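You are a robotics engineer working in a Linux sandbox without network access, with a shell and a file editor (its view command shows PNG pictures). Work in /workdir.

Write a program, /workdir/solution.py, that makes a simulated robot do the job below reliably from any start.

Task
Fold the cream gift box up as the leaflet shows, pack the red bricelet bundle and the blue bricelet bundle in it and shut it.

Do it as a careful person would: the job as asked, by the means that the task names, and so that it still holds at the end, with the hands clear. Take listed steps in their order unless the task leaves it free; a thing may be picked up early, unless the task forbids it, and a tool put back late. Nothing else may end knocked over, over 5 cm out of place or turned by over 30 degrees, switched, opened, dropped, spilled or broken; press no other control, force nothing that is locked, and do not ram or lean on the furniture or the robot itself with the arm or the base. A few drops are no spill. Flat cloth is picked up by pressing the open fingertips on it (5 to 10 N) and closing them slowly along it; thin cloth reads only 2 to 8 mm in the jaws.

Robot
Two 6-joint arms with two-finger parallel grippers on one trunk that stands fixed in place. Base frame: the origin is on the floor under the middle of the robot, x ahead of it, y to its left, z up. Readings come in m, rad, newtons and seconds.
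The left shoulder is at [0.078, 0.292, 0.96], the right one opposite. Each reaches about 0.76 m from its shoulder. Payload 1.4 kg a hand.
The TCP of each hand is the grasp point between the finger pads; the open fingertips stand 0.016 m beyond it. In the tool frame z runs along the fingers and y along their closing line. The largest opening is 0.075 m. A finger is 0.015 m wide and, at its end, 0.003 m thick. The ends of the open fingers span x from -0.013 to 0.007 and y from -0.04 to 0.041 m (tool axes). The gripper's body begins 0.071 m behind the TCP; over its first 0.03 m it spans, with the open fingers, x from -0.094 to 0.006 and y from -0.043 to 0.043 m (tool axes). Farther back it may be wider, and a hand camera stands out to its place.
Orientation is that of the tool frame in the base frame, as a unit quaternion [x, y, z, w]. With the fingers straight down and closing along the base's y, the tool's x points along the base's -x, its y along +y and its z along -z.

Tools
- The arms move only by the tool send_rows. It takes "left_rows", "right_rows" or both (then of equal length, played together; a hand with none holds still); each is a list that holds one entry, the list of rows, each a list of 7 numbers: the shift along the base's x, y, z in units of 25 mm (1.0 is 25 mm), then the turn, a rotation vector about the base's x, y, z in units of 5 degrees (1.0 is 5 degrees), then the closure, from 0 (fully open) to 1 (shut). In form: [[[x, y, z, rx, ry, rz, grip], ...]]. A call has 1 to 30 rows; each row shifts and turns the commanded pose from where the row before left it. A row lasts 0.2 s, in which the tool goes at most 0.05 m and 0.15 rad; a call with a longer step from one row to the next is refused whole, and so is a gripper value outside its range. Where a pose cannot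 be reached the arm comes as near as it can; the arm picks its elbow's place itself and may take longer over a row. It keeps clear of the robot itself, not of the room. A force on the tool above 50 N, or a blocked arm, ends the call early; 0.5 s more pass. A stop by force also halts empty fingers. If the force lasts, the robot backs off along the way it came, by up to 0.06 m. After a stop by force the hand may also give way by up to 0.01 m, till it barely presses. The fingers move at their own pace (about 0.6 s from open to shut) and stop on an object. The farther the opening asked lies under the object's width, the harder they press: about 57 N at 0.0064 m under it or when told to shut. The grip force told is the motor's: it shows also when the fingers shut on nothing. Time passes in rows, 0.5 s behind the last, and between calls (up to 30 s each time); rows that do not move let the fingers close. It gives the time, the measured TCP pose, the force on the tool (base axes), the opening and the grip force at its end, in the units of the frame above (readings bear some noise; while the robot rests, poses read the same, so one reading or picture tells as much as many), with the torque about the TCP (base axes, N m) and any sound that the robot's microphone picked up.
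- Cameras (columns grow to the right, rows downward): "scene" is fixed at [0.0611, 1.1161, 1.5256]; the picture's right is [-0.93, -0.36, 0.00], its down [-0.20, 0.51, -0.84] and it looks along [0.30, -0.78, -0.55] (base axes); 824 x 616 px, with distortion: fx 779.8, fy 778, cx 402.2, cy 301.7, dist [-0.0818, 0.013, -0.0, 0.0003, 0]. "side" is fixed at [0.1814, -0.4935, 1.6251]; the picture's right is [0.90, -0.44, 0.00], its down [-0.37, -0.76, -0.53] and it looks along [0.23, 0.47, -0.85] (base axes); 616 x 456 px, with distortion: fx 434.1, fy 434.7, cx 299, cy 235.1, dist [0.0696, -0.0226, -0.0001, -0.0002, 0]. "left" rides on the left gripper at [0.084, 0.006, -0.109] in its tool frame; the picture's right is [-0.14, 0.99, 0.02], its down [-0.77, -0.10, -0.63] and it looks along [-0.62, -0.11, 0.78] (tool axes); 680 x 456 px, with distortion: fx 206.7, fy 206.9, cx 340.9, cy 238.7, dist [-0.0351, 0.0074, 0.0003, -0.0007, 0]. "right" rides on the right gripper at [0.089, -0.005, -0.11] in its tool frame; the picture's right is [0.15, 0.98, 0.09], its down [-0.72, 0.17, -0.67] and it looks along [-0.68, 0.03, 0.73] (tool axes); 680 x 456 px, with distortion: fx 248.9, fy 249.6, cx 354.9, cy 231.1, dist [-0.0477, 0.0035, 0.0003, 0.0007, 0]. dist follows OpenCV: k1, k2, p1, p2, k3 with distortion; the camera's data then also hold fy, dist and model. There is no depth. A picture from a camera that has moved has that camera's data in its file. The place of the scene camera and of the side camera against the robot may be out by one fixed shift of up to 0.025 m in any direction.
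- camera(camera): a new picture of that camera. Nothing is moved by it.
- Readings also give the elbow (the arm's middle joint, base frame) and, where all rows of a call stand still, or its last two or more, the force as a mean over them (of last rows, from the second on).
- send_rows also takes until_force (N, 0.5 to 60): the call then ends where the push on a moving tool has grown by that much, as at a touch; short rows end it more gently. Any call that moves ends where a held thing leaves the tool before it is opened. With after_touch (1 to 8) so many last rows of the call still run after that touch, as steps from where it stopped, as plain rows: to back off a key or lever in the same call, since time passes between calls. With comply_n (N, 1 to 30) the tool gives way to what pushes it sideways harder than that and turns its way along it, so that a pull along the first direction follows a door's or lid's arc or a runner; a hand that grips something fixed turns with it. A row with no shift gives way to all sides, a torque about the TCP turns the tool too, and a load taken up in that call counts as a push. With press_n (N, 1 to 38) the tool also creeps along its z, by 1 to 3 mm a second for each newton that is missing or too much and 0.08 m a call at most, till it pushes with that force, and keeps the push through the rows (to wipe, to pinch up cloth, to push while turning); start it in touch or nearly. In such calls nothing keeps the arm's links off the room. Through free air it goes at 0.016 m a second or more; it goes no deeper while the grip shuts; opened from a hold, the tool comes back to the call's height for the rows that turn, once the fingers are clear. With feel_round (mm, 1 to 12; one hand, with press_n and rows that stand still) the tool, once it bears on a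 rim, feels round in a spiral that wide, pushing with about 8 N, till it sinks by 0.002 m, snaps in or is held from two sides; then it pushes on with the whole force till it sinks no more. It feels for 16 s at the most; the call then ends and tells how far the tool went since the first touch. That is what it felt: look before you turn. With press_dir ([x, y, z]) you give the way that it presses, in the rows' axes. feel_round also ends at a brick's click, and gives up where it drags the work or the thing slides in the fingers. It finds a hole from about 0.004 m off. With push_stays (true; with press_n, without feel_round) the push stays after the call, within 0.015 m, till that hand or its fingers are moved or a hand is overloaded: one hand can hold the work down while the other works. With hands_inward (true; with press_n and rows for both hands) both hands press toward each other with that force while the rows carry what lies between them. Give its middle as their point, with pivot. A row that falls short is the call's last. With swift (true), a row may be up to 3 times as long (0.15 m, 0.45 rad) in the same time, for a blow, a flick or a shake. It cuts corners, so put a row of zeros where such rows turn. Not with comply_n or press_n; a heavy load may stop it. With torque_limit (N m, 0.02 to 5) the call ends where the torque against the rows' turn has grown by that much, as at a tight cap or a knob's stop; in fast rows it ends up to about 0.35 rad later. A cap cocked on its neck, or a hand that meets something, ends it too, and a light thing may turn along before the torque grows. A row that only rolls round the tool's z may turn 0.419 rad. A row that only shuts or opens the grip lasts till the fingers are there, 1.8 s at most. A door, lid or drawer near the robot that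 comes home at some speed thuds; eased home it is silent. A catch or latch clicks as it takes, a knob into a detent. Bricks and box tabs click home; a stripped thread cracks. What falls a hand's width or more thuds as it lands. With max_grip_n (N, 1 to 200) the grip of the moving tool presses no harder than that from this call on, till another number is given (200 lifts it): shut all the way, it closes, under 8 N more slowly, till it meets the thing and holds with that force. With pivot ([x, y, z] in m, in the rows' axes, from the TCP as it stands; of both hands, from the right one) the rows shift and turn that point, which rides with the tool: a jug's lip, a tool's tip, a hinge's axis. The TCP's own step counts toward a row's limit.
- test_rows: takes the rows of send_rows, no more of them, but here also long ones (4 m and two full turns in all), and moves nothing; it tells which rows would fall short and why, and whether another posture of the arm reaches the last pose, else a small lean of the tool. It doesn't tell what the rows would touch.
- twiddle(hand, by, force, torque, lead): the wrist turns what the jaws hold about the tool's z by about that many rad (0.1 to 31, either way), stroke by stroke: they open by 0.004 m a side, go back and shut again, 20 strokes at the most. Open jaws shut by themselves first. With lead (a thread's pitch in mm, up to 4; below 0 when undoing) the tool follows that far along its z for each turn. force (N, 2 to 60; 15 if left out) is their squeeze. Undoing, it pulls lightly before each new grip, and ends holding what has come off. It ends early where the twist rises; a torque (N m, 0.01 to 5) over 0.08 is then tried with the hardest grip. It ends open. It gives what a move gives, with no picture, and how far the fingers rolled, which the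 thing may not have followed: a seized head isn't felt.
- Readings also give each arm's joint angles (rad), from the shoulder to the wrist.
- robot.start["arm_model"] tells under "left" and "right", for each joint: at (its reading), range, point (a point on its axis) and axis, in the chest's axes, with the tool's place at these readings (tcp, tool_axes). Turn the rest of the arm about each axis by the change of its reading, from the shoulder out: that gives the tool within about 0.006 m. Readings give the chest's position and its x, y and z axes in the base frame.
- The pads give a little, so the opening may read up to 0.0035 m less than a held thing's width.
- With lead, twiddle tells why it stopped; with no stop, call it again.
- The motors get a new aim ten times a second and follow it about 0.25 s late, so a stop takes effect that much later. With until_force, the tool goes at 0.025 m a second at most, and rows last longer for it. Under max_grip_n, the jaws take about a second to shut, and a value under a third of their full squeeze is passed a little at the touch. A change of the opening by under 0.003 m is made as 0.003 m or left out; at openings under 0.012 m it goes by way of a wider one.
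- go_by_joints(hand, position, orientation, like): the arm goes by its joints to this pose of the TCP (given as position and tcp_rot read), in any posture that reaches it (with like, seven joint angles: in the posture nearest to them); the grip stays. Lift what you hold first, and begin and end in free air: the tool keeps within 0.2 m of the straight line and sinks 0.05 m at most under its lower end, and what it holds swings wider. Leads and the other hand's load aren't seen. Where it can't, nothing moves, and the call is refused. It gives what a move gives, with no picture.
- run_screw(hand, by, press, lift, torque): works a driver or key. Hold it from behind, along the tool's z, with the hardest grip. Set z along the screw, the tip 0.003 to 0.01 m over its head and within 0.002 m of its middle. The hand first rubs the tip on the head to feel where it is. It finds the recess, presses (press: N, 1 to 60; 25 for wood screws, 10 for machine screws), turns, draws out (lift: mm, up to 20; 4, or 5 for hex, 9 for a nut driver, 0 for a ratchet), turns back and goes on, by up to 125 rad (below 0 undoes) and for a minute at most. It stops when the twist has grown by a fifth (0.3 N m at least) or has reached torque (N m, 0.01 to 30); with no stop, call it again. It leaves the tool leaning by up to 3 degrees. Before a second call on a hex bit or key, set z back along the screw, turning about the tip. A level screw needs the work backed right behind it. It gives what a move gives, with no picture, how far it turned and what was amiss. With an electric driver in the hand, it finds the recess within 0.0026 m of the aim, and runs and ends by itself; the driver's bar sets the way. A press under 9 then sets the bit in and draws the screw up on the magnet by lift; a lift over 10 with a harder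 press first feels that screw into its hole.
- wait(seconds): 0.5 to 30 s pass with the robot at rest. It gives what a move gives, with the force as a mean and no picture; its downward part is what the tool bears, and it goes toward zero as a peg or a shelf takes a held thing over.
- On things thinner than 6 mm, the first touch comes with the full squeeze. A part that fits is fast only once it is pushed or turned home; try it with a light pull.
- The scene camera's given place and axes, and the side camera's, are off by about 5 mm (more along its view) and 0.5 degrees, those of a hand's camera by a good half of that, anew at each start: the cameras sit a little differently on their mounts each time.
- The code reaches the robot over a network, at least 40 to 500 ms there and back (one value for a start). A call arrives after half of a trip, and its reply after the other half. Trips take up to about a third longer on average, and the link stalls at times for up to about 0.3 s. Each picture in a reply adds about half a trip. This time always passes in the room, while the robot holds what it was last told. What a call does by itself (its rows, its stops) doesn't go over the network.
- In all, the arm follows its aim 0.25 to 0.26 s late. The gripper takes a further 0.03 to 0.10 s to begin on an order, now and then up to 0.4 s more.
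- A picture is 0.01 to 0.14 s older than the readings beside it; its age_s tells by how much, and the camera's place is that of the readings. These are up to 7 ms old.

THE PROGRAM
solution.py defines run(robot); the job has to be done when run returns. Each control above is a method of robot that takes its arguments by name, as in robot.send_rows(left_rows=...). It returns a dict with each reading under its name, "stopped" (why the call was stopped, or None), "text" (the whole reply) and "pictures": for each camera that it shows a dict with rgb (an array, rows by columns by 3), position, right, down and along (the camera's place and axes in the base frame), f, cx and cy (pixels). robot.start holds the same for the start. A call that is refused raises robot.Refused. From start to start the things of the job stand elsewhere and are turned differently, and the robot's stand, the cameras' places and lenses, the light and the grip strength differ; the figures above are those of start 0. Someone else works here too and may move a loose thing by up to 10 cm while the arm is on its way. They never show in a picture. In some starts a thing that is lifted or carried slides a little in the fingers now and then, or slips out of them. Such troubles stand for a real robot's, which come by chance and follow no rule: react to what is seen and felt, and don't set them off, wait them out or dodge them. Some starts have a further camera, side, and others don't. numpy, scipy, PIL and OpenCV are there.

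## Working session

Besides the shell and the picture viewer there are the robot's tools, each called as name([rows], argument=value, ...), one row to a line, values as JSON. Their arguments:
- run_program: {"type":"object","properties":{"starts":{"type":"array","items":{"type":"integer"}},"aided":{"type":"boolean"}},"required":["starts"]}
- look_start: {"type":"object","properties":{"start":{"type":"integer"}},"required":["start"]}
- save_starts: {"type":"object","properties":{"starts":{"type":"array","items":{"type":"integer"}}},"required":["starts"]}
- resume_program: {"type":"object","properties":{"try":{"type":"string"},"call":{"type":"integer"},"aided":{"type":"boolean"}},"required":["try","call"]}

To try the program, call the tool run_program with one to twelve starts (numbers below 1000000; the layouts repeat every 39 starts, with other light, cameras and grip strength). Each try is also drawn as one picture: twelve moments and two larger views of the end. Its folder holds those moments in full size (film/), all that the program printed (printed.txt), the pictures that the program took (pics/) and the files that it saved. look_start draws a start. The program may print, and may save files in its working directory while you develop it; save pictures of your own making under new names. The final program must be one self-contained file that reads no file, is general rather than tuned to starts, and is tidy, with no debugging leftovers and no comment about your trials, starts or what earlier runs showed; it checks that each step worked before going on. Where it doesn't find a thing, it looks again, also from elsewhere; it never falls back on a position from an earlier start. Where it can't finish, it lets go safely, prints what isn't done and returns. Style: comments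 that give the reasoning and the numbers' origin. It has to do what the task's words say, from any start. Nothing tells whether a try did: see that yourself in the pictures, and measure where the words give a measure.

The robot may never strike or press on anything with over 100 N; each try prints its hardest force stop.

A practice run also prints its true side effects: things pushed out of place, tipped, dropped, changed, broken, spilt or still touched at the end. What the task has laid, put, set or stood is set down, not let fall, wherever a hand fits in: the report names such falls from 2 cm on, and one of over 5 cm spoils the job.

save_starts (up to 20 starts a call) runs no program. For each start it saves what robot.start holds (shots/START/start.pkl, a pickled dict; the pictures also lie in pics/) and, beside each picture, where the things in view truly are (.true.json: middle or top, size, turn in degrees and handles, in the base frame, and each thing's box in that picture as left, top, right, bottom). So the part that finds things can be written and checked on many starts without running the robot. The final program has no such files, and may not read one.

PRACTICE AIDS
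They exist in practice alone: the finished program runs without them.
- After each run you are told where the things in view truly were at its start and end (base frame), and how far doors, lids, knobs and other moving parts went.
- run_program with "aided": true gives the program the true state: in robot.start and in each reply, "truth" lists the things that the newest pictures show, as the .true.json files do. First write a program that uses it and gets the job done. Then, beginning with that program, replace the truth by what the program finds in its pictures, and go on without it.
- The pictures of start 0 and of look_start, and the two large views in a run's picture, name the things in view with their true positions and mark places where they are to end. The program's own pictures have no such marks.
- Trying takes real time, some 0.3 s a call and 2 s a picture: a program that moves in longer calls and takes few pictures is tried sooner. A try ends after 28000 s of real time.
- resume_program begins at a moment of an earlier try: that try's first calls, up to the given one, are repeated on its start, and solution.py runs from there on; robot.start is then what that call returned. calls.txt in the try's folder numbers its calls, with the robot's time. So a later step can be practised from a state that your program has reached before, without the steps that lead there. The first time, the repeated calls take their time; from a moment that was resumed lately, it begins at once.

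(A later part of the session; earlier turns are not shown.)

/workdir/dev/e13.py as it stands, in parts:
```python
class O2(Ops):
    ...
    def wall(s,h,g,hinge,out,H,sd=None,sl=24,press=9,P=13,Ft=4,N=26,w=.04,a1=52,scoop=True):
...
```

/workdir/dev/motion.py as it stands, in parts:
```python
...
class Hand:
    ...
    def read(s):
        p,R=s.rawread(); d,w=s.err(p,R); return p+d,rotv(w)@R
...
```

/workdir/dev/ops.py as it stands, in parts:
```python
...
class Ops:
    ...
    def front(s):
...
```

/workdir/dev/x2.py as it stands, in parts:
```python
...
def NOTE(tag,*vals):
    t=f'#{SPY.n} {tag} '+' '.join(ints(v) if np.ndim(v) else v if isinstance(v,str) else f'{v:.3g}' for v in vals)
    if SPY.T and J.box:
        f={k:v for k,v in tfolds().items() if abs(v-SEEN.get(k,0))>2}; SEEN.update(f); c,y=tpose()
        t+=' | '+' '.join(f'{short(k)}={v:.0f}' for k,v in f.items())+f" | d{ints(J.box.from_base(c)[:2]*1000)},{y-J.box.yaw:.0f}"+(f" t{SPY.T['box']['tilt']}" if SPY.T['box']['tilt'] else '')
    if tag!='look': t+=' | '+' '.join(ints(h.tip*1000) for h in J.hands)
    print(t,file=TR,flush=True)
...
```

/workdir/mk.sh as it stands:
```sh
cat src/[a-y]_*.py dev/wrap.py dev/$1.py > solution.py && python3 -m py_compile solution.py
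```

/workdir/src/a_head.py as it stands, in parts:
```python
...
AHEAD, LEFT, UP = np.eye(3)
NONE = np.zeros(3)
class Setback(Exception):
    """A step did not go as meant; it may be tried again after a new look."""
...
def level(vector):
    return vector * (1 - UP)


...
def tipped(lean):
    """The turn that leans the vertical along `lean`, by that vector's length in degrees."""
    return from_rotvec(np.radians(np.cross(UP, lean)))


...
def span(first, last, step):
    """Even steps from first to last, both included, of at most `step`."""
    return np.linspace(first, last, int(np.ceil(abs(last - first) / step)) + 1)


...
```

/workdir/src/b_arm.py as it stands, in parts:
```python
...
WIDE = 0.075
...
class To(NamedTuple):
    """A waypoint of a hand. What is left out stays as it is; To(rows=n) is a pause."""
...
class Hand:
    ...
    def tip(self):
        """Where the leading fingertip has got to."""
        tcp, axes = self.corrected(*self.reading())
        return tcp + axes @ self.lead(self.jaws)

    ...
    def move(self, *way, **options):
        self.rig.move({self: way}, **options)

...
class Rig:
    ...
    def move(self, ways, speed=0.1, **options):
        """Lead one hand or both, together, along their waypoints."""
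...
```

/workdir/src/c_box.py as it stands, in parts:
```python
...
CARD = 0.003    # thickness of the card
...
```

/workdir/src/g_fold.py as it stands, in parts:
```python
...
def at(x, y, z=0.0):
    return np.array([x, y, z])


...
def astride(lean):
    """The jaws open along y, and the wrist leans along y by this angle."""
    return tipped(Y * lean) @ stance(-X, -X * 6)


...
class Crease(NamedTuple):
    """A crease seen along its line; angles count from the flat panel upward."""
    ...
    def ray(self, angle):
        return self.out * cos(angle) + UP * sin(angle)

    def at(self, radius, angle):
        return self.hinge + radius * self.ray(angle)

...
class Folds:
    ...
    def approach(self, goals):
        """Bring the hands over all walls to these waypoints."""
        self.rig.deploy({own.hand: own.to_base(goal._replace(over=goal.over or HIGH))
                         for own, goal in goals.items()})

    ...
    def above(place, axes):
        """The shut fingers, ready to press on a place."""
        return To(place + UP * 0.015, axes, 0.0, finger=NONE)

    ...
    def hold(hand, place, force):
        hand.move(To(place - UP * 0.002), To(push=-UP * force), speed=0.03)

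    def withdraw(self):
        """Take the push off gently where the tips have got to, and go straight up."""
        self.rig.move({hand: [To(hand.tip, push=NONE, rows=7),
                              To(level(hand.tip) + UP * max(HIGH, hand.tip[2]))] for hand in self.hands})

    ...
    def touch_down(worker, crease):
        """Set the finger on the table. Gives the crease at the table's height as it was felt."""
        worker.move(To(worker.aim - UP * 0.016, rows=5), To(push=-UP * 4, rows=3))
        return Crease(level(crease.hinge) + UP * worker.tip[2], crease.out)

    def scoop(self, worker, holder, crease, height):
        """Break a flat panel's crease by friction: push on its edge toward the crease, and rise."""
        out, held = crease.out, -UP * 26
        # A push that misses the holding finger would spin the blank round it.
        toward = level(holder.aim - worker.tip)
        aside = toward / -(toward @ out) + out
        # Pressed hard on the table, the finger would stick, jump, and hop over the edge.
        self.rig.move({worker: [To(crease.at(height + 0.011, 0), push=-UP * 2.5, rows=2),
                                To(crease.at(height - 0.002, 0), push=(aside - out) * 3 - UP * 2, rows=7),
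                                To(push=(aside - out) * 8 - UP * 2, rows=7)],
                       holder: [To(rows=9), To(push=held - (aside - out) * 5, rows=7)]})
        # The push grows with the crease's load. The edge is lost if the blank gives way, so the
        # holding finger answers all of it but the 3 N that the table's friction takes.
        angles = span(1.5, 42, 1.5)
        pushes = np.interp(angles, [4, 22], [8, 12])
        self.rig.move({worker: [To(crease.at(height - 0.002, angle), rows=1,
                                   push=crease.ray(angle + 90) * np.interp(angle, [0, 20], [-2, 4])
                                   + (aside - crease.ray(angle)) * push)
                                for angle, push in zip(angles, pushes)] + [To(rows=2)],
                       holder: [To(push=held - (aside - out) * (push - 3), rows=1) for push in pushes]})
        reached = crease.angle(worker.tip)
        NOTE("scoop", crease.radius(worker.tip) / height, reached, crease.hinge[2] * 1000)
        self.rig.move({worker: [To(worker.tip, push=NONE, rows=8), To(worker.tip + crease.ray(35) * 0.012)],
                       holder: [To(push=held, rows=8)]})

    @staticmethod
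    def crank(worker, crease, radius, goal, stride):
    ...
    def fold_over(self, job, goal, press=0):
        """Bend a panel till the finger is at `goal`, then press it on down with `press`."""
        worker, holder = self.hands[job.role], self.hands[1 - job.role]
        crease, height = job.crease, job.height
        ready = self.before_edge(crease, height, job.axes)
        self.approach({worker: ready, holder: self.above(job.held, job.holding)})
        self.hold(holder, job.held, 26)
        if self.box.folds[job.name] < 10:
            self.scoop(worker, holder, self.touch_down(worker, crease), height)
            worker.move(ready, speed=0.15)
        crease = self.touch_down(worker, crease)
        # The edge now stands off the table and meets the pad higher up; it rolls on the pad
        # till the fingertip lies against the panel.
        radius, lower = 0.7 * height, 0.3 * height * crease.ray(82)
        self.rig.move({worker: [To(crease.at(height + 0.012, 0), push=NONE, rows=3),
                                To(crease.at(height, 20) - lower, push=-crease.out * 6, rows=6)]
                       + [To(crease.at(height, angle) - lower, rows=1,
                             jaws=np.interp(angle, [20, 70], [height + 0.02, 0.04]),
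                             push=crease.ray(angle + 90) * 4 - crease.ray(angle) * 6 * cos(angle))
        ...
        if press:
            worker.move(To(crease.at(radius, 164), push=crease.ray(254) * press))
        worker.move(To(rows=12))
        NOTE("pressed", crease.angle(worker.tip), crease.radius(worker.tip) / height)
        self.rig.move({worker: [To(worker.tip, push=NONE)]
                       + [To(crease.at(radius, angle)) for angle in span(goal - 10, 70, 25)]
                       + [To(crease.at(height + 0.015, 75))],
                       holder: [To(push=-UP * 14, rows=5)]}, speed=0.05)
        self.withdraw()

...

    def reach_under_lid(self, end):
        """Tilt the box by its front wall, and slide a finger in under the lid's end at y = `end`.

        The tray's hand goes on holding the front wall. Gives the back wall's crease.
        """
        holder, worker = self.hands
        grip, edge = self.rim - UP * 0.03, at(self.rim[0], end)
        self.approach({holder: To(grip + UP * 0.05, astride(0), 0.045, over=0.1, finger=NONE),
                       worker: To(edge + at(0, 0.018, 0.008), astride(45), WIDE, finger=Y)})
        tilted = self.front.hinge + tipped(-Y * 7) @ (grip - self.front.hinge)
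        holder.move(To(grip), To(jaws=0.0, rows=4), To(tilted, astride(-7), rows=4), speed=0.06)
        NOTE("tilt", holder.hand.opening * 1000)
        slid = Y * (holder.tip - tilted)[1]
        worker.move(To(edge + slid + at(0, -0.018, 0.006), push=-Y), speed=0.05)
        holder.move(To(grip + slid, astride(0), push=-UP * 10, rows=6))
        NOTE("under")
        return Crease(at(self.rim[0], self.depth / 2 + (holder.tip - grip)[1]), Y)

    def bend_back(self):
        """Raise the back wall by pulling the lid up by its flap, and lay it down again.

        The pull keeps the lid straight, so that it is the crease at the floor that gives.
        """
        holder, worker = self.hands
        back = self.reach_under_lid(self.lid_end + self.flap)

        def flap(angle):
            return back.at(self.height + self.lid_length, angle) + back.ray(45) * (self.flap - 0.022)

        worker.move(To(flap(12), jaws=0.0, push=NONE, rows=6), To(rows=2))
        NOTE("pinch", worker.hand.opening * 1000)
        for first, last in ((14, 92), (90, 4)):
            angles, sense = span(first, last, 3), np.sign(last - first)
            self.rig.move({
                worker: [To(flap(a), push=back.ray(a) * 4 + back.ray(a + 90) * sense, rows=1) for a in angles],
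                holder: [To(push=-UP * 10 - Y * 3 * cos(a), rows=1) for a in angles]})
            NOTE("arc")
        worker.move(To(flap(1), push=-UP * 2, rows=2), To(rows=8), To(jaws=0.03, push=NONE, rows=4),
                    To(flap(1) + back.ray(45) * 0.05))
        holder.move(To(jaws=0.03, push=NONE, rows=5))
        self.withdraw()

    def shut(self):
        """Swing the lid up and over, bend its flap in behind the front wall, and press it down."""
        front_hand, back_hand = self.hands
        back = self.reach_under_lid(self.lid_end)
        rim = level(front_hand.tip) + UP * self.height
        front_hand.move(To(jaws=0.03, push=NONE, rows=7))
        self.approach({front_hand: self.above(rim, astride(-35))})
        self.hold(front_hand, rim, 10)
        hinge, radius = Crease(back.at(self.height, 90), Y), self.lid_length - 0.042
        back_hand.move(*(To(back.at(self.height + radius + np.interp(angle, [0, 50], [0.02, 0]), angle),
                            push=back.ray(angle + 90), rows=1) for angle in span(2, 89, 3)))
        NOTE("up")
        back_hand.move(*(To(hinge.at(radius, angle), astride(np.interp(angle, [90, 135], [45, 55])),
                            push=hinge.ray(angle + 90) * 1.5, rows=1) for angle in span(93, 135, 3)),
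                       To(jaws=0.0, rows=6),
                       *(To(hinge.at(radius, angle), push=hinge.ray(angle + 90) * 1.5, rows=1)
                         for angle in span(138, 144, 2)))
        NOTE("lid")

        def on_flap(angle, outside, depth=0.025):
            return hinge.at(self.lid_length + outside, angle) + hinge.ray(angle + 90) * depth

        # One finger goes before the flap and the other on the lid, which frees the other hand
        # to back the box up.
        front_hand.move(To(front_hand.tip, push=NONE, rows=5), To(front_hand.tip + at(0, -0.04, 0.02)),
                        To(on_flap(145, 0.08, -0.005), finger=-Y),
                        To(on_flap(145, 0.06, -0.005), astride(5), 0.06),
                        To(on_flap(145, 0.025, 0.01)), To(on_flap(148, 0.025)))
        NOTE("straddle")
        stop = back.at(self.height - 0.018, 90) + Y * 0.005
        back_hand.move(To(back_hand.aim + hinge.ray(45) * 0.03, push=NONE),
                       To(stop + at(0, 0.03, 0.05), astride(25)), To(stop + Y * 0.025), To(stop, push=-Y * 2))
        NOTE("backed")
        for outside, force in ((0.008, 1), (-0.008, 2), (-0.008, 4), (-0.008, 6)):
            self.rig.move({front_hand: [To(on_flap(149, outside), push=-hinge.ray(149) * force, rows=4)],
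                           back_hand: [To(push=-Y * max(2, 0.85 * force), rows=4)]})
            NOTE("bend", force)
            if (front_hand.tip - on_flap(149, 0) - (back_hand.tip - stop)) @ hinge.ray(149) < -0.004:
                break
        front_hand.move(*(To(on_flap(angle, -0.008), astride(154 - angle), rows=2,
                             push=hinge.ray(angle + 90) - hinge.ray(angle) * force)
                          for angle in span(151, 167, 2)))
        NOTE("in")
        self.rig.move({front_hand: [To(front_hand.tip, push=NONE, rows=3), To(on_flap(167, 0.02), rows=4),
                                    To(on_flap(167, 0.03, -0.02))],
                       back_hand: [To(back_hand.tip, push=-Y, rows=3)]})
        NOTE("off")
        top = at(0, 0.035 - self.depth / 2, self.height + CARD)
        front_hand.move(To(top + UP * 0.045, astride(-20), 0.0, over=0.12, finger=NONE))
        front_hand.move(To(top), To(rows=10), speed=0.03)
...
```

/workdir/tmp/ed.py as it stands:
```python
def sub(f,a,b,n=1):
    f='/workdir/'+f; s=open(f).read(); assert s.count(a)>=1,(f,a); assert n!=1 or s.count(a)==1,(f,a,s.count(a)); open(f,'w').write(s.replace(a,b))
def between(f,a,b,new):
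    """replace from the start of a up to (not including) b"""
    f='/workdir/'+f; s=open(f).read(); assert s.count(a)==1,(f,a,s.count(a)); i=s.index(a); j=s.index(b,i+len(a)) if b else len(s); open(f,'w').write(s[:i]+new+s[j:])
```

resume_program(try="068_start9", call=67, aided=true)

```text
start 9: the program ran to its end; ended at 1119 s after 403 calls; force stops 0; side effects: none; picture: runs/076_start9/film.png
truly, at the start (base frame, m): cream gift box middle [0.405, -0.016, 0.738], turned 6.0 degrees; bricelet bundle middle [0.553, -0.382, 0.749], turned -113.0 degrees; cream gift box inside top [0.405, -0.015, 0.739], turned 6.0 degrees; bricelet bundle middle [0.401, 0.48, 0.749], turned -152.0 degrees; cream gift box lid middle [0.384, 0.196, 0.738], turned to 0.0 degrees (shut 90.0, open 0.0); cream gift box left lid wing middle [0.293, 0.191, 0.738], turned to 0.0 degrees (shut 90.0, open 0.0); cream gift box back wall middle [0.394, 0.093, 0.738], turned to -0.0 degrees (shut 90.0, open 0.0); cream gift box left back ear middle [0.294, 0.082, 0.738], turned to 0.0 degrees (shut 90.0, open 0.0); cream gift box lid flap middle [0.375, 0.296, 0.738], turned to 0.0 degrees (shut 90.0, open 0.0); cream gift box right lid wing middle [0.475, 0.209, 0.738], turned to 0.0 degrees (shut 90.0, open 0.0); cream gift box right back ear middle [0.495, 0.102, 0.738], turned to 0.0 degrees (shut 90.0, open 0.0); cream gift box left side middle [0.304, -0.026, 0.738], turned to -0.0 degrees (shut 90.0, open 0.0); cream gift box right side middle [0.506, -0.007, 0.738], turned to -0.0 degrees (shut 90.0, open 0.0); cream gift box front wall middle [0.416, -0.125, 0.738], turned to -0.0 degrees (shut 90.0, open 0.0); cream gift box left front ear middle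 [0.315, -0.134, 0.738], turned to -0.0 degrees (shut 90.0, open 0.0); cream gift box inner wall middle [0.421, -0.182, 0.738], turned to -0.0 degrees (shut 90.0, open 0.0)
truly, at the end (base frame, m): cream gift box middle [0.397, -0.035, 0.738], turned 3.0 degrees; bricelet bundle middle [0.427, -0.027, 0.752], turned 94.0 degrees; cream gift box inside top [0.397, -0.033, 0.739], turned 3.0 degrees; bricelet bundle middle [0.368, -0.044, 0.752], turned 91.0 degrees; cream gift box wall top middle [0.401, -0.116, 0.789], turned to 83.4 degrees (shut 90.0, open 0.0); cream gift box inner wall middle [0.401, -0.112, 0.764], turned to 95.7 degrees (shut 90.0, open 0.0); cream gift box front wall middle [0.401, -0.119, 0.763], turned to 89.5 degrees (shut 90.0, open 0.0); cream gift box left lid wing middle [0.318, 0.179, 0.758], turned to 99.3 degrees (shut 90.0, open 0.0); cream gift box right lid wing middle [0.454, 0.186, 0.758], turned to 99.4 degrees (shut 90.0, open 0.0); cream gift box lid middle [0.387, 0.179, 0.738], turned to -1.8 degrees (shut 90.0, open 0.0); cream gift box left side middle [0.322, -0.039, 0.763], turned to 90.1 degrees (shut 90.0, open 0.0); cream gift box right side middle [0.473, -0.031, 0.763], turned to 90.4 degrees (shut 90.0, open 0.0); cream gift box lid flap middle [0.382, 0.272, 0.753], turned to 45.8 degrees (shut 90.0, open 0.0); cream gift box back wall middle [0.392, 0.075, 0.738], turned to 1.3 degrees (shut 90.0, open 0.0); cream gift box left back ear middle [0.346, 0.042, 0.763], turned to 92.1 degrees (shut 90.0, open 0.0); cream gift box right back ear middle [0.44, 0.048, 0.763], turned to 90.8 degrees (shut 90.0, open 0.0)
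truly, parts that move: cream gift box lid turns from 90 (shut) to 0 (open) degrees: 0 at the start, -3.5 to 8.2 on the way, -1.8 at the end; cream gift box left lid wing turns from 90 (shut) to 0 (open) degrees: 0 at the start, 0 to 172 on the way, 99.3 at the end; cream gift box back wall turns from 90 (shut) to 0 (open) degrees: -0 at the start, -8.5 to 84.3 on the way, 1.3 at the end; cream gift box left back ear turns from 90 (shut) to 0 (open) degrees: 0 at the start, -78.2 to 164.5 on the way, 92.1 at the end; cream gift box lid flap turns from 90 (shut) to 0 (open) degrees: 0 at the start, -47.6 to 105.2 on the way, 45.8 at the end; cream gift box right lid wing turns from 90 (shut) to 0 (open) degrees: 0 at the start, 0 to 172 on the way, 99.4 at the end; cream gift box right back ear turns from 90 (shut) to 0 (open) degrees: 0 at the start, -78.3 to 161.4 on the way, 90.8 at the end; cream gift box left side turns from 90 (shut) to 0 (open) degrees: -0 at the start, -0 to 160.9 on the way, 90.1 at the end
   HEARD 215 click, click
the lid's near wing in: not yet as it should be
the lid shut: not yet as it should be
the lid shut: not yet as it should be
the lid shut: not yet as it should be
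FAILED 14 the lid shut
```

```bash
cd /workdir && cat $(ls -d runs/* | tail -1)/trace.txt
```

```text
== 0 the near side wall up #67
#73 scoop 0.897 37.8 -1.91 | nW=31 | d1,-1,0 | -112,-14,26 32,26,-9
#84 pressed 164 0.83 | nW=161 nFE=-78 nBE=-78 | d2,-1,0 | -35,-11,10 35,25,-9
#92 look q0.35 411,-23,5 nW~96 nFE~0 nBE~5 | nW=93 nFE=-42 nBE=-42 | d1,-1,0
== 1 the far side wall up #92
#102 look q0.32 414,-128,4 |  | d0,1,0
#108 scoop 0.907 34.2 -4.97 | fW=31 | d1,-1,0 | 114,-9,21 -38,25,-8
#120 pressed 166 0.863 | fW=161 fFE=-78 fBE=-78 | d1,-2,-1 | 33,-13,6 -41,28,-11
#128 look q0.32 416,-131,3 fW~94 fFE~-45 fBE~-45 | fW=93 fFE=-42 fBE=-42 | d0,2,-0
== 2 a back ear in #128
#134 twist  | fW=90 fBE=161 | d0,2,-0 | 64,49,34 -5,219,-5
#142 look q0.32 417,-131,3 fBE~87 | fBE=92 | d-1,2,-0
== 3 a back ear in #142
#148 twist  | back=-2 nW=90 nBE=164 | d-1,2,-0 t1 | -66,46,33 -4,219,-5
#156 look q0.34 416,-130,3 nBE~0 | nBE=93 | d0,1,-0
== 4 a front ear in #156
#162 twist  | nFE=165 | d0,1,-0 | -65,-39,32 -5,218,-5
#170 look q0.35 416,-132,3 nFE~90 | nFE=93 | d0,2,-0
== 5 a front ear in #170
#176 twist  | back=-0 fFE=163 | d0,2,-0 | 65,-40,32 -4,219,-5
#184 look q0.34 416,-132,4 fFE~93 | fFE=92 | d0,2,-0
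== 6 the front wall up #184
#187 tilt 2 | nW=87 | d-5,-2,-0 t4 | -10,-217,9 -79,11,49
#192 up  | front=90 rim=6 inner=6 | d-5,-2,-0 | -5,-75,93 -5,35,-4
#194 over  | front=78 rim=93 inner=12 nW=90 | d-5,-2,-0 | -7,-62,46 -5,35,-4
#202 look q0.39 414,-133,4 front~48 rim~30 inner~0 | front=50 rim=52 inner=2 | d-2,-1,-0
== 7 the inner wall's tabs home #202
#206 up  | front=90 | d-1,-1,-0 | -9,-84,42 -5,35,-3
#207 over  | rim=94 inner=7 | d-1,-1,-0 | -9,-83,40 -5,35,-3
#210 tuck 18.5 | rim=91 inner=70 nFE=90 | d-1,-1,-0 | -11,-82,16 -5,35,-3
#211 rock 11.2 | rim=71 inner=103 fFE=90 | d-1,-1,-0 | -10,-80,18 -5,35,-3
#212 rock 8.5 | inner=110 | d-1,-1,-0 | -10,-81,18 -5,35,-3
#213 light 9 |  | d-1,-2,-0 | -10,-81,18 -5,34,-3
#214 light 9.2 | inner=108 | d-1,-2,-0 | -11,-81,16 -5,34,-3
  >>    HEARD 215 click, click
#215 slip 10 | rim=82 inner=99 | d-1,-2,-0 | -14,-81,-6 -5,34,-3
#217 open  |  | d-1,-2,-0 | -7,-82,77 -5,34,-3
#224 look q0.40 411,-132,3 front~84 rim~90 inner~84 |  | d1,-4,0
== 8 the back wall up #224
#227 tilt 8.5 |  | d1,-2,0 t6 | -11,-84,20 -12,354,7
#229 under  | back=3 lid=3 | d0,-4,0 | -13,-82,18 -13,314,4
#230 pinch 2 | back=9 lid=8 flap=26 | d3,-1,-1 | -11,-80,17 -8,295,62
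#231 arc  | back=84 flap=-48 | d2,5,0 t3 | -10,-75,17 -10,90,227
#232 arc  | back=4 lid=0 flap=40 | d3,6,0 t1 | -10,-77,17 -11,309,27
#241 look q0.43 413,-135,3 back~3 lid~9 flap~8 | back=10 flap=18 | d-1,1,-0
== 9 the lid's flap in #241
#248 pressed 106 0.788 | flap=105 | d-1,2,-0 t9 | -12,196,-9 0,284,25
#256 look q0.46 413,-135,3 flap~58 | flap=58 | d0,1,-0
== 10 the lid's near wing in #256
#262 scoop 2.09 135 -3.86 |  | d0,3,-0 t9 | 22,209,-14 -8,203,59
#269 pressed 177 0.845 | nG=3 | d0,3,-0 t9 | 25,208,-12 -35,237,-2
#277 look q0.46 413,-135,4 nG~2 |  | d0,1,-0
  >> the lid's near wing in: not yet as it should be
#283 look q0.46 413,-135,4 nG~2 |  | d0,1,-0
#289 scoop 0.9 42.2 -3.61 | nG=40 | d0,2,-0 t9 | 21,209,-14 -100,227,22
#301 pressed 170 0.756 | nG=172 | d0,2,-0 t9 | 25,208,-12 -39,229,2
#309 look q0.48 413,-135,4 nG~102 | nG=99 | d1,1,-0
== 11 the lid's far wing in #309
#319 look q0.40 406,-14,3 | back=0 | d0,1,-1
#325 scoop 0.865 28.6 -3.69 | fG=29 | d0,5,-1 t1 | -41,203,-14 104,231,14
#337 pressed 169 0.798 | fG=172 | d0,5,-1 t1 | -45,204,-16 38,232,2
#345 look q0.51 405,-8,2 fG~100 | fG=99 | d1,1,0
== 12 the red bundle packed #345
#351 grip 48.5 |  | d1,1,0 | 127,-384,0 -3,189,130
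#355 above 48.5 |  | d1,1,0 | 28,5,63 -88,429,211
#356 down 48.5 |  | d1,1,0 | 30,6,9 -88,429,211
#364 look q0.53 406,-8,2 |  | d0,1,0
== 13 the blue bundle packed #364
#370 grip 48.5 |  | d0,1,0 | -1,-89,129 21,480,1
#374 above 48.5 |  | d0,1,0 | -121,-406,210 -32,5,68
#375 down 48.5 |  | d0,1,0 | -121,-406,210 -33,6,7
#383 look q0.49 406,-7,2 |  | d-2,-1,-1
== 14 the lid shut #383
#386 tilt 8.8 | back=-8 lid=-4 flap=38 | d-2,1,-0 t6 | -6,-81,22 -9,308,10
#388 under  | back=2 flap=46 | d-2,-2,-0 | -8,-80,19 -10,272,7
#392 up  |  | d-2,-4,-0 | -9,-80,47 -8,81,169
#393 lid  |  | d-3,-4,-0 | -9,-80,47 -12,-10,111
#394 straddle  |  | d-5,-16,-0 | -9,-85,124 -12,-10,111
#395 backed  |  | d-5,-16,-0 | -9,-85,124 -5,78,36
#396 bend 1 |  | d-5,-16,-0 | -6,-64,114 -4,77,37
#397 in  |  | d-5,-16,-0 | -9,-64,57 -4,77,37
#398 off  |  | d-5,-16,-0 | -6,-93,113 -1,68,40
#400 pressed  |  | d-5,-16,-0 | 0,-48,52 -1,68,40
#408 look q0.48 403,-22,3 back~0 lid~0 |  | d-2,-1,-0
  >> the lid shut: not yet as it should be
#414 look q0.51 402,-24,2 back~0 lid~0 |  | d0,0,1
#417 tilt 8.8 | back=-8 flap=37 | d1,1,1 t6 | -7,-81,24 -9,308,9
#419 under  | back=1 flap=46 | d2,0,1 | -9,-78,21 -10,271,6
#423 up  |  | d1,-3,1 | -9,-77,45 -8,83,169
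#424 lid  |  | d1,-3,1 | -9,-77,45 -11,-8,111
#425 straddle  |  | d0,-17,1 | -7,-81,125 -11,-8,111
#426 backed  |  | d0,-17,1 | -7,-81,125 -4,80,37
#427 bend 1 |  | d0,-17,1 | -3,-61,114 -4,79,38
#428 in  |  | d0,-17,1 | -7,-60,58 -4,79,38
#429 off  |  | d0,-17,1 | -4,-89,114 -1,71,40
#431 pressed  |  | d0,-17,1 | 1,-48,52 -1,71,40
#439 look q0.49 403,-39,3 back~0 lid~0 |  | d-1,-1,-1
  >> the lid shut: not yet as it should be
#445 look q0.51 401,-41,2 back~0 lid~0 |  | d1,0,0
#448 tilt 8.8 | back=-8 flap=38 | d1,0,0 t6 | -6,-82,24 -9,307,10
#450 under  | rim=84 inner=97 back=1 flap=46 | d1,-1,0 | -8,-79,21 -10,270,6
#454 up  |  | d1,-1,0 | -8,-78,48 -7,81,170
#455 lid  |  | d1,-1,0 | -8,-78,48 -9,-11,114
#456 straddle  |  | d1,-1,0 | -7,-83,124 -9,-11,114
#457 backed  |  | d1,-1,0 | -7,-83,124 -4,79,38
#458 bend 1 |  | d1,-1,0 | -3,-62,114 -4,78,38
#459 in  |  | d1,-1,0 | -7,-62,58 -4,78,38
#460 off  |  | d1,-1,0 | -3,-90,114 0,69,42
#462 pressed  |  | d1,-1,0 | 2,-48,52 0,69,42
#470 look q0.49 400,-40,2 back~0 lid~0 |  | d2,-1,0
  >> the lid shut: not yet as it should be
  >> FAILED 14 the lid shut
```

```bash
cd /workdir && python3 tmp/lv2.py 076_start9 258 263; python3 tmp/lv2.py 076_start9 286 290;  python3 tmp/lv2.py 076_start9 322 326; python3 tmp/lv2.py 076_start9 70 74
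```

```text
#258 t633 box 0,0,0 t2 |r 33,210,16 w0 F-5,-3,2 |l -130,233,11 -68,233,17 w62 F0,0,2 | lf=58 iw=98 wt=82 rfe=90 fw=90 lfe=90 ls=90 lbe=92 bw=9 rs=90 rbe=91 
#259 t637 box 0,2,0 t9 |r 27,204,-10 w0 F-3,-1,27 |l -130,231,11 -68,231,17 w62 F0,0,2 |  
#260 t640 box 0,2,0 t9 |r 27,204,-10 w0 F-2,-2,26 |l -130,231,-4 -67,231,2 w62 F1,1,8 |  
#261 t643 box 0,2,0 t9 |r 25,205,-12 w0 F6,1,26 |l -111,224,-3 -48,224,4 w63 F-13,3,1 |  
#262 t650 box 0,2,0 t9 |r 22,206,-14 w0 F6,-3,25 |l -8,200,59 48,203,86 w62 F-2,1,-2 | llw=2 
#263 t653 box 0,2,0 t9 |r 28,204,-9 w0 F4,2,26 |l -22,203,65 40,203,71 w62 F6,-3,-1 |  
#286 t694 box 0,0,0 t9 |r 28,204,-10 w0 F-1,0,27 |l -130,230,11 -67,231,18 w62 F1,0,2 | lf=58 iw=98 wt=82 rfe=90 fw=90 lfe=90 llw=3 ls=90 lbe=92 bw=9 rs=90 rbe=91 
#287 t696 box 0,0,0 t9 |r 28,204,-9 w0 F0,1,26 |l -128,231,-4 -66,231,3 w62 F0,1,8 |  
#288 t700 box 0,0,0 t9 |r 23,207,-12 w0 F5,0,26 |l -111,225,-3 -48,225,3 w63 F-12,2,1 |  
#289 t707 box 0,0,0 t9 |r 21,207,-14 w0 F5,-2,25 |l -101,224,22 -38,225,29 w64 F-13,0,-1 | llw=40 
#290 t710 box 0,0,0 t9 |r 27,205,-10 w0 F-2,-2,28 |l -112,224,30 -50,224,36 w62 F5,-1,-1 | llw=18 
#322 t772 box 0,0,0 t1 |r -50,199,-16 w0 F2,2,26 |l 58,229,19 121,229,12 w63 F0,-1,2 | lf=58 iw=98 wt=82 rfe=90 fw=90 lfe=90 llw=99 ls=90 lbe=92 rs=90 rbe=91 
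#323 t774 box 0,0,0 t1 |r -50,199,-16 w0 F3,3,26 |l 58,229,3 121,229,-4 w63 F0,0,6 |  
#324 t778 box 0,0,0 t1 |r -47,198,-16 w0 F-3,1,27 |l 46,227,1 110,227,-5 w64 F14,2,-1 |  
#325 t785 box 0,0,0 t1 |r -44,198,-14 w0 F-7,-4,28 |l 38,227,20 102,227,14 w64 F15,2,-1 | rlw=29 
#326 t787 box 0,0,0 t1 |r -50,199,-16 w0 F1,2,25 |l 49,224,28 112,225,22 w63 F-2,-1,-1 | rlw=10 
#70 t163 box 0,0,0 |r -68,-10,19 -140,-10,11 w72 F0,1,1 |l 38,24,-6 w0 F-3,2,29 |  
#71 t165 box 0,0,0 |r -69,-11,5 -141,-11,-2 w72 F-1,-1,10 |l 37,25,-7 w0 F-3,2,28 |  
#72 t169 box 1,0,0 |r -51,-11,7 -123,-11,-1 w72 F-9,-2,3 |l 33,26,-9 w0 F4,1,28 |  
#73 t176 box 1,0,0 |r -41,-13,34 -114,-12,26 w73 F-13,-1,-2 |l 31,27,-9 w0 F3,5,28 | ls=31 
#74 t178 box 1,0,0 |r -50,-11,42 -122,-11,34 w72 F4,1,-2 |l 36,25,-7 w0 F-2,3,28 | ls=11 
```

```bash
cd /workdir && python3 - <<'E'
exec(open('tmp/ed.py').read())
G='src/g_fold.py'
sub(G,'''    def scoop(self, worker, holder, crease, height):
        """Break a flat panel's crease by friction: push on its edge toward the crease, and rise."""
''','''    def scoop(self, worker, holder, crease, height, force):
        """Break a flat panel's crease by friction: push on its edge toward the crease, and rise.

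        Tells whether the finger has kept the edge.
        """
''')
sub(G,'np.interp(angles, [4, 22], [8, 12])','np.interp(angles, [4, 20], [8, force])')
sub(G,'''        reached = crease.angle(worker.tip)
        NOTE("scoop", crease.radius(worker.tip) / height, reached, crease.hinge[2] * 1000)
''','''        kept = crease.angle(worker.tip) < 65 and crease.radius(worker.tip) < 1.15 * height
        NOTE("scoop", crease.radius(worker.tip) / height, crease.angle(worker.tip), crease.hinge[2] * 1000)
''')
sub(G,'''                       holder: [To(push=held, rows=8)]})
''','''                       holder: [To(push=held, rows=8)]})
        return kept
''')
sub(G,'''        if self.box.folds[job.name] < 10:
            self.scoop(worker, holder, self.touch_down(worker, crease), height)
            worker.move(ready, speed=0.15)
''','''        raised = self.box.folds[job.name] >= 10
        # The pad holds about half of its push sideways; a slip, too, leaves the crease softer.
        for moment in (0.6, 0.66, 0.72):
            if not raised:
                raised = self.scoop(worker, holder, self.touch_down(worker, crease), height, moment / height)
                worker.move(ready, speed=0.15)
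        if not raised:
            raise Setback("the finger slips off the panel's edge")
''')
between(G,'    def reach_under_lid(','        def flap(angle):','''    def bend_back(self):
        """Raise the back wall by pulling the lid up by its flap, and lay it down again.

        The pull keeps the lid straight, so that it is the crease at the floor that gives. To
        get a finger under the flap, the box is tilted by its front wall.
        """
        holder, worker = self.hands
        grip, edge = self.rim - UP * 0.03, at(self.rim[0], self.lid_end + self.flap)
        self.approach({holder: To(grip + UP * 0.05, astride(0), 0.045, over=0.1, finger=NONE),
                       worker: To(edge + at(0, 0.018, 0.008), astride(45), WIDE, finger=Y)})
        tilted = self.front.hinge + tipped(-Y * 7) @ (grip - self.front.hinge)
        holder.move(To(grip), To(jaws=0.0, rows=4), To(tilted, astride(-7), rows=4), speed=0.06)
        NOTE("tilt", holder.hand.opening * 1000)
        slid = Y * (holder.tip - tilted)[1]
        worker.move(To(edge + slid + at(0, -0.018, 0.006), push=-Y), speed=0.05)
        holder.move(To(grip + slid, astride(0), push=-UP * 10, rows=6))
        NOTE("under")
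        back = Crease(at(self.rim[0], self.depth / 2 + (holder.tip - grip)[1]), Y)

''')
between(G,'        back = self.reach_under_lid(self.lid_end)\n','        NOTE("lid")','''        grip = self.rim - UP * 0.03
        self.approach({front_hand: To(grip + UP * 0.05, astride(0), 0.03, over=0.1, finger=NONE),
                       back_hand: To(at(grip[0], self.lid_end + self.flap, 0.01), astride(45), 0.0, finger=NONE)})
        # Shutting the jaws on the front wall draws it exactly under the fingertips.
        front_hand.move(To(grip + UP * 0.015), To(jaws=0.0, rows=4), To(rows=1), speed=0.06)
        rim = level(front_hand.tip) + UP * self.height
        back = Crease(rim * X + Y * (self.depth / 2 + (rim - grip)[1]), Y)
        front_hand.move(To(jaws=0.03, rows=4))
        self.approach({front_hand: self.above(rim, astride(-35))})
        self.hold(front_hand, rim, 10)
        # Lifted by the foot of its flap, the lid stays high enough for the finger to get under it.
        length = self.height + self.lid_length
        back_hand.move(To(back.at(length, 3), push=-Y * 2.5),
                       *(To(back.at(length, angle), push=back.ray(angle + 90) * 0.5 - back.ray(angle) * 2.5, rows=1)
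                         for angle in span(5, 45, 2)),
                       To(back.at(length + 0.02, 42), push=NONE), speed=0.05)
        NOTE("lifted")
        back_hand.move(*(To(back.at(length + 0.04, angle)) for angle in span(38, 2, 12)),
                       To(back.at(length - 0.02, 2), push=-Y))
        NOTE("under")
        hinge, radius = Crease(back.at(self.height, 90), Y), self.lid_length - 0.042
        back_hand.move(*(To(back.at(self.height + radius + np.interp(angle, [0, 50], [0.02, 0]), angle),
                            push=back.ray(angle + 90), rows=1) for angle in span(2, 89, 3)))
        NOTE("up")
        back_hand.move(*(To(hinge.at(radius, angle), astride(np.interp(angle, [90, 135], [45, 55])),
                            push=hinge.ray(angle + 90) * 1.5, rows=1) for angle in span(93, 144, 3)))
''')
sub(G,'''To(front_hand.tip + at(0, -0.04, 0.02)),''','''To(rim + UP * 0.015), To(rim + at(0, -0.04, 0.025)),''')
E
sed -i "s/RESUME='[^']*'/RESUME='076_start9'/; s/TRIES=3/TRIES=1/" dev/x2.py; sh mk.sh x2
```

```text
(no output)
```

resume_program(try="076_start9", call=383, aided=true)

```text
start 9: the program ran to its end; ended at 984 s after 32 calls; force stops 0; side effects: gift box flap is still touched; picture: runs/077_start9/film.png
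truly, at the start (base frame, m): cream gift box middle [0.405, -0.016, 0.738], turned 6.0 degrees; bricelet bundle middle [0.553, -0.382, 0.749], turned -113.0 degrees; cream gift box inside top [0.405, -0.015, 0.739], turned 6.0 degrees; bricelet bundle middle [0.401, 0.48, 0.749], turned -152.0 degrees; cream gift box lid middle [0.384, 0.196, 0.738], turned to 0.0 degrees (shut 90.0, open 0.0); cream gift box left lid wing middle [0.293, 0.191, 0.738], turned to 0.0 degrees (shut 90.0, open 0.0); cream gift box back wall middle [0.394, 0.093, 0.738], turned to -0.0 degrees (shut 90.0, open 0.0); cream gift box left back ear middle [0.294, 0.082, 0.738], turned to 0.0 degrees (shut 90.0, open 0.0); cream gift box lid flap middle [0.375, 0.296, 0.738], turned to 0.0 degrees (shut 90.0, open 0.0); cream gift box right lid wing middle [0.475, 0.209, 0.738], turned to 0.0 degrees (shut 90.0, open 0.0); cream gift box right back ear middle [0.495, 0.102, 0.738], turned to 0.0 degrees (shut 90.0, open 0.0); cream gift box left side middle [0.304, -0.026, 0.738], turned to -0.0 degrees (shut 90.0, open 0.0); cream gift box right side middle [0.506, -0.007, 0.738], turned to -0.0 degrees (shut 90.0, open 0.0); cream gift box front wall middle [0.416, -0.125, 0.738], turned to -0.0 degrees (shut 90.0, open 0.0); cream gift box left front ear middle [0.315, -0.134, 0.738], turned to -0.0 degrees (shut 90.0, open 0.0); cream gift box inner wall middle [0.421, -0.182, 0.738], turned to -0.0 degrees (shut 90.0, open 0.0)
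truly, at the end (base frame, m): cream gift box middle [0.411, -0.086, 0.738], turned 12.0 degrees; bricelet bundle middle [0.436, -0.07, 0.752], turned 102.0 degrees; cream gift box inside top [0.411, -0.085, 0.739], turned 12.0 degrees; bricelet bundle middle [0.376, -0.085, 0.752], turned 101.0 degrees; cream gift box lid flap middle [0.398, -0.023, 0.936], turned to 64.9 degrees (shut 90.0, open 0.0); cream gift box lid middle [0.39, 0.013, 0.854], turned to 51.5 degrees (shut 90.0, open 0.0); cream gift box left lid wing middle [0.328, -0.021, 0.853], turned to 99.3 degrees (shut 90.0, open 0.0); cream gift box right lid wing middle [0.461, 0.007, 0.853], turned to 99.3 degrees (shut 90.0, open 0.0); cream gift box left back ear middle [0.349, -0.019, 0.762], turned to 92.8 degrees (shut 90.0, open 0.0); cream gift box wall top middle [0.428, -0.165, 0.789], turned to 82.6 degrees (shut 90.0, open 0.0); cream gift box right back ear middle [0.44, 0.001, 0.762], turned to 91.1 degrees (shut 90.0, open 0.0); cream gift box left side middle [0.338, -0.102, 0.763], turned to 91.5 degrees (shut 90.0, open 0.0); cream gift box back wall middle [0.391, 0.012, 0.757], turned to 49.9 degrees (shut 90.0, open 0.0); cream gift box right side middle [0.485, -0.071, 0.763], turned to 91.5 degrees (shut 90.0, open 0.0); cream gift box inner wall middle [0.427, -0.162, 0.764], turned to 96.5 degrees (shut 90.0, open 0.0); cream gift box front wall middle [0.428, -0.169, 0.763], turned to 89.5 degrees (shut 90.0, open 0.0)
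truly, parts that move: cream gift box lid turns from 90 (shut) to 0 (open) degrees: 0 at the start, -1.6 to 79.5 on the way, 51.5 at the end; cream gift box left lid wing turns from 90 (shut) to 0 (open) degrees: 0 at the start, 0 to 172 on the way, 99.3 at the end; cream gift box back wall turns from 90 (shut) to 0 (open) degrees: -0 at the start, -2.4 to 90.5 on the way, 49.9 at the end; cream gift box left back ear turns from 90 (shut) to 0 (open) degrees: 0 at the start, -78.2 to 164.5 on the way, 92.8 at the end; cream gift box lid flap turns from 90 (shut) to 0 (open) degrees: 0 at the start, -47.6 to 110.7 on the way, 64.9 at the end; cream gift box right lid wing turns from 90 (shut) to 0 (open) degrees: 0 at the start, 0 to 172 on the way, 99.3 at the end; cream gift box right back ear turns from 90 (shut) to 0 (open) degrees: 0 at the start, -78.3 to 161.4 on the way, 91.1 at the end; cream gift box left side turns from 90 (shut) to 0 (open) degrees: -0 at the start, -0 to 160.9 on the way, 91.5 at the end
the lid shut: not yet as it should be
FAILED 14 the lid shut
```

```bash
cd /workdir && cat $(ls -d runs/* | tail -1)/trace.txt
```

```text
== 14 the lid shut #383
#390 lifted  | front=90 rim=81 inner=98 lid=4 flap=58 nW=90 nFE=90 nBE=92 nG=99 fW=90 fFE=90 fBE=91 fG=99 | d-1,-2,-0 | -11,-79,49 -8,252,154
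#391 under  | lid=-2 | d1,-4,-2 | -12,-80,48 -4,285,4
#392 up  | back=83 lid=8 | d1,-5,-2 | -12,-81,48 -9,84,172
#393 lid  | back=90 lid=53 | d1,-5,-2 | -12,-81,48 -11,-11,116
#394 straddle  | lid=55 | d1,-5,-2 | -11,-82,126 -11,-11,116
#395 backed  |  | d1,-5,-2 | -11,-82,126 -6,80,37
#396 bend 1 | flap=77 | d1,-5,-2 | -9,-70,118 -6,80,36
#397 bend 2 | lid=58 flap=103 | d1,-5,-2 | -9,-58,110 -6,80,36
#398 in  | back=87 lid=80 | d1,-5,-2 | -10,-69,61 -6,82,35
#399 off  | lid=60 flap=61 | d1,-9,-1 | -9,-90,114 -7,79,35
#401 pressed  | back=66 flap=111 nG=105 fBE=94 fG=104 | d7,-13,1 | -3,-6,137 -6,89,30
#415 look q0.51 414,-91,12 back~60 lid~42 | back=50 lid=52 flap=65 nG=99 fBE=91 fG=99 | d1,-2,-0
  >> the lid shut: not yet as it should be
  >> FAILED 14 the lid shut
```

```bash
cd /workdir && python3 - <<'E'
exec(open('tmp/ed.py').read())
G='src/g_fold.py'
sub(G,'def on_flap(angle, outside, depth=0.025):','def on_flap(angle, outside, depth=0.6 * self.flap):')
sub(G,'To(on_flap(145, 0.06, -0.005), astride(5), 0.06),','To(on_flap(145, 0.06, -0.005), astride(5), 1.45 * self.flap),')
between(G,'''                          for angle in span(151, 167, 2)))''','''        self.withdraw()''','''                          for angle in span(151, 172, 2)))
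        NOTE("in")
        # The outer finger has come down on the rim; rolling over it brings the lid level with that.
        self.rig.move({front_hand: [To(push=-UP * 3, rows=4),
                                    To(rim + UP * CARD, astride(3), 0.045, -UP * 8, rows=10), To(rows=10)],
                       back_hand: [To(push=-Y, rows=4)]})
        NOTE("pressed")
        back_hand.move(To(stop + Y * 0.03, push=NONE), speed=0.03)
''')
E
sh mk.sh x2
```

```text
(no output)
```

resume_program(try="076_start9", call=383, aided=true)

```text
start 9: the program ran to its end; ended at 976 s after 24 calls; force stops 0; side effects: gift box flap is still touched; picture: runs/078_start9/film.png
truly, at the start (base frame, m): cream gift box middle [0.405, -0.016, 0.738], turned 6.0 degrees; bricelet bundle middle [0.553, -0.382, 0.749], turned -113.0 degrees; cream gift box inside top [0.405, -0.015, 0.739], turned 6.0 degrees; bricelet bundle middle [0.401, 0.48, 0.749], turned -152.0 degrees; cream gift box lid middle [0.384, 0.196, 0.738], turned to 0.0 degrees (shut 90.0, open 0.0); cream gift box left lid wing middle [0.293, 0.191, 0.738], turned to 0.0 degrees (shut 90.0, open 0.0); cream gift box back wall middle [0.394, 0.093, 0.738], turned to -0.0 degrees (shut 90.0, open 0.0); cream gift box left back ear middle [0.294, 0.082, 0.738], turned to 0.0 degrees (shut 90.0, open 0.0); cream gift box lid flap middle [0.375, 0.296, 0.738], turned to 0.0 degrees (shut 90.0, open 0.0); cream gift box right lid wing middle [0.475, 0.209, 0.738], turned to 0.0 degrees (shut 90.0, open 0.0); cream gift box right back ear middle [0.495, 0.102, 0.738], turned to 0.0 degrees (shut 90.0, open 0.0); cream gift box left side middle [0.304, -0.026, 0.738], turned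 to -0.0 degrees (shut 90.0, open 0.0); cream gift box right side middle [0.506, -0.007, 0.738], turned to -0.0 degrees (shut 90.0, open 0.0); cream gift box front wall middle [0.416, -0.125, 0.738], turned to -0.0 degrees (shut 90.0, open 0.0); cream gift box left front ear middle [0.315, -0.134, 0.738], turned to -0.0 degrees (shut 90.0, open 0.0); cream gift box inner wall middle [0.421, -0.182, 0.738], turned to -0.0 degrees (shut 90.0, open 0.0)
truly, at the end (base frame, m): cream gift box middle [0.403, -0.001, 0.738], turned 4.0 degrees; bricelet bundle middle [0.431, 0.01, 0.752], turned 94.0 degrees; bricelet bundle middle [0.369, 0.0, 0.752], turned 93.0 degrees; cream gift box lid flap middle [0.407, -0.058, 0.866], turned to 67.8 degrees (shut 90.0, open 0.0); cream gift box wall top middle [0.408, -0.082, 0.789], turned to 82.6 degrees (shut 90.0, open 0.0); cream gift box inner wall middle [0.408, -0.078, 0.764], turned to 96.5 degrees (shut 90.0, open 0.0); cream gift box front wall middle [0.408, -0.085, 0.763], turned to 89.5 degrees (shut 90.0, open 0.0); cream gift box lid middle [0.401, 0.024, 0.833], turned to 62.6 degrees (shut 90.0, open 0.0); cream gift box left lid wing middle [0.334, 0.006, 0.819], turned to 98.2 degrees (shut 90.0, open 0.0); cream gift box right lid wing middle [0.471, 0.014, 0.819], turned to 98.2 degrees (shut 90.0, open 0.0); cream gift box left side middle [0.327, -0.006, 0.763], turned to 89.9 degrees (shut 90.0, open 0.0); cream gift box back wall middle [0.397, 0.086, 0.763], turned to 82.8 degrees (shut 90.0, open 0.0); cream gift box right side middle [0.478, 0.004, 0.763], turned to 90.4 degrees (shut 90.0, open 0.0); cream gift box left back ear middle [0.35, 0.076, 0.763], turned to 89.2 degrees (shut 90.0, open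 0.0); cream gift box right back ear middle [0.445, 0.082, 0.763], turned to 89.3 degrees (shut 90.0, open 0.0); leaflet middle [0.719, 0.275, 0.869], turned -79.0 degrees
truly, parts that move: cream gift box lid turns from 90 (shut) to 0 (open) degrees: 0 at the start, -1.6 to 87.3 on the way, 62.6 at the end; cream gift box left lid wing turns from 90 (shut) to 0 (open) degrees: 0 at the start, 0 to 99.3 on the way, 98.2 at the end; cream gift box back wall turns from 90 (shut) to 0 (open) degrees: -0 at the start, -0 to 90.5 on the way, 82.8 at the end; cream gift box left back ear turns from 90 (shut) to 0 (open) degrees: 0 at the start, 0 to 92.3 on the way, 89.2 at the end; cream gift box lid flap turns from 90 (shut) to 0 (open) degrees: 0 at the start, 0 to 118 on the way, 67.8 at the end; cream gift box right lid wing turns from 90 (shut) to 0 (open) degrees: 0 at the start, 0 to 99.4 on the way, 98.2 at the end; cream gift box right back ear turns from 90 (shut) to 0 (open) degrees: 0 at the start, 0 to 91 on the way, 89.3 at the end; cream gift box left side turns from 90 (shut) to 0 (open) degrees: -0 at the start, -0 to 90 on the way, 89.9 at the end
the lid shut: not yet as it should be
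FAILED 14 the lid shut
```

```bash
cd /workdir && cat $(ls -d runs/* | tail -1)/trace.txt
```

```text
== 14 the lid shut #383
#390 lifted  | front=90 rim=81 inner=98 back=33 lid=4 flap=58 nW=90 nFE=90 nBE=92 nG=99 fW=90 fFE=90 fBE=91 fG=99 | d-1,-2,-0 | -11,-79,49 -8,252,154
#391 under  | back=6 lid=-2 | d1,-4,-2 | -12,-80,48 -4,285,4
#392 up  | back=83 lid=8 | d1,-5,-2 | -12,-81,48 -9,84,172
#393 lid  | back=90 lid=53 | d1,-5,-2 | -12,-81,48 -11,-11,116
#394 straddle  |  | d1,-5,-2 | -11,-82,126 -11,-11,116
#395 backed  |  | d1,-5,-2 | -11,-82,126 -6,80,37
#396 bend 1 | lid=56 flap=79 | d1,-6,-2 | -10,-69,119 -6,80,36
#397 bend 2 | back=88 lid=59 flap=101 | d1,-6,-2 | -9,-58,110 -6,81,36
#398 in  | lid=85 nBE=89 | d1,-5,-2 | -11,-71,47 -5,82,35
#399 pressed  | flap=118 | d3,-2,-1 t10 | -9,-54,71 -5,90,32
#407 look q0.58 408,-7,3 back~90 lid~54 | back=83 lid=63 flap=68 | d0,0,0
  >> the lid shut: not yet as it should be
  >> FAILED 14 the lid shut
```

```bash
cd /workdir && python3 tmp/lv2.py 078_start9 393 402; ls runs/078_start9/film; grep -n -B1 -A6 '"in"' src/g_fold.py | head -30; tail -14 runs/078_start9/calls.txt | cut -c1-200
```

```text
#393 t942 box 0,0,0 |r -10,-76,48 w0 F1,-2,13 |l -12,-7,116 w0 F-5,2,2 | wt=83 iw=96 fw=90 llw=99 rlw=99 l=53 lf=58 ls=90 rs=90 bw=90 lbe=92 rbe=91 
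#394 t948 box 0,0,0 |r -9,-78,126 -12,-17,120 w62 F6,5,1 |l -12,-7,116 w0 F-3,3,2 | l=55 
#395 t951 box 0,0,0 |r -9,-78,126 -12,-17,120 w62 F7,6,2 |l -10,84,37 w0 F-7,4,1 |  
#396 t952 box 0,-1,0 |r -8,-64,119 -11,-3,113 w62 F2,-1,2 |l -9,85,36 w0 F-4,3,0 | lf=79 
#397 t954 box 0,-1,0 |r -8,-53,110 -11,8,104 w62 F-7,-8,1 |l -9,87,36 w0 F-3,3,1 | l=59 lf=101 bw=88 
#398 t959 box 0,0,0 |r -9,-66,47 -11,-7,65 w62 F4,-1,1 |l -9,87,35 w0 F-3,3,2 | l=85 lbe=89 rbe=89 
#399 t965 box 2,3,1 t10 |r -11,-54,71 -11,-5,76 w49 F-2,-7,13 |l -10,92,32 w0 F-3,4,2 | lf=118 
#400 t966 box 2,3,1 t12 |r -11,-52,71 -11,-3,75 w50 F-4,-6,13 |l -14,120,32 w0 F4,-2,-3 | l=87 
#401 t969 box 3,4,2 t9 |r -9,-47,97 -9,0,95 w47 F-1,-3,2 |l -10,117,86 w0 F-1,1,-3 | l=77 lf=116 bw=86 
#402 t973 box 3,4,2 t8 |r -9,-47,97 -9,0,95 w47 F-1,-2,3 |l -40,190,128 33,205,131 w75 F6,-2,1 |  
00_905s.png
01_905s.png
02_905s.png
03_905s.png
04_905s.png
05_954s.png
06_954s.png
07_976s.png
08_976s.png
09_976s.png
10_976s.png
11_976s.png
405-                          for angle in span(151, 172, 2)))
406:        NOTE("in")
407-        # The outer finger has come down on the rim; rolling over it brings the lid level with that.
408-        self.rig.move({front_hand: [To(push=-UP * 3, rows=4),
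409-                                    To(rim + UP * CARD, astride(3), 0.045, -UP * 8, rows=10), To(rows=10)],
410-                       back_hand: [To(push=-Y, rows=4)]})
411-        NOTE("pressed")
412-        back_hand.move(To(stop + Y * 0.03, push=NONE), speed=0.03)
394 947.6 s send_rows
395 951.0 s send_rows
396 952.4 s send_rows
397 953.8 s send_rows
398 959.3 s send_rows
399 964.7 s send_rows
400 966.3 s send_rows
401 969.0 s send_rows
402 972.6 s send_rows
403 974.6 s send_rows
404 975.4 s send_rows
405 975.5 s camera
406 975.7 s camera
407 975.8 s camera
```

```bash
cd /workdir && python3 - <<'E'
exec(open('tmp/ed.py').read())
G='src/g_fold.py'
sub(G,'def on_flap(angle, outside, depth=0.6 * self.flap):','def on_flap(angle, outside, depth=0.55 * self.flap):')
sub(G,'astride(5), 1.45 * self.flap),','astride(5), 1.3 * self.flap),')
between(G,'''        front_hand.move(*(To(on_flap(angle, -0.008), astride(154''','''        NOTE("pressed")''','''        for angle in span(152, 176, 1.5):
            # With the finger still 10 mm over the rim, the flap's edge is 8 mm under it.
            if front_hand.tip[2] > self.height + CARD + 0.01:
                front_hand.move(To(on_flap(angle, -0.008), astride(154 - angle), rows=2,
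                                   push=hinge.ray(angle + 90) - hinge.ray(angle) * 0.7 * force))
        NOTE("in")
        # The outer finger lets go of the flap; it comes down on the rim when the lid is level.
        self.rig.move({front_hand: [To(jaws=WIDE, push=-UP * 1.5, rows=6, finger=Y),
                                    To(rim + at(0, WIDE, CARD), astride(2), push=-UP * 8, rows=10), To(rows=10)],
                       back_hand: [To(push=-Y, rows=4)]})
''')
E
sh mk.sh x2
```

```text
(no output)
```

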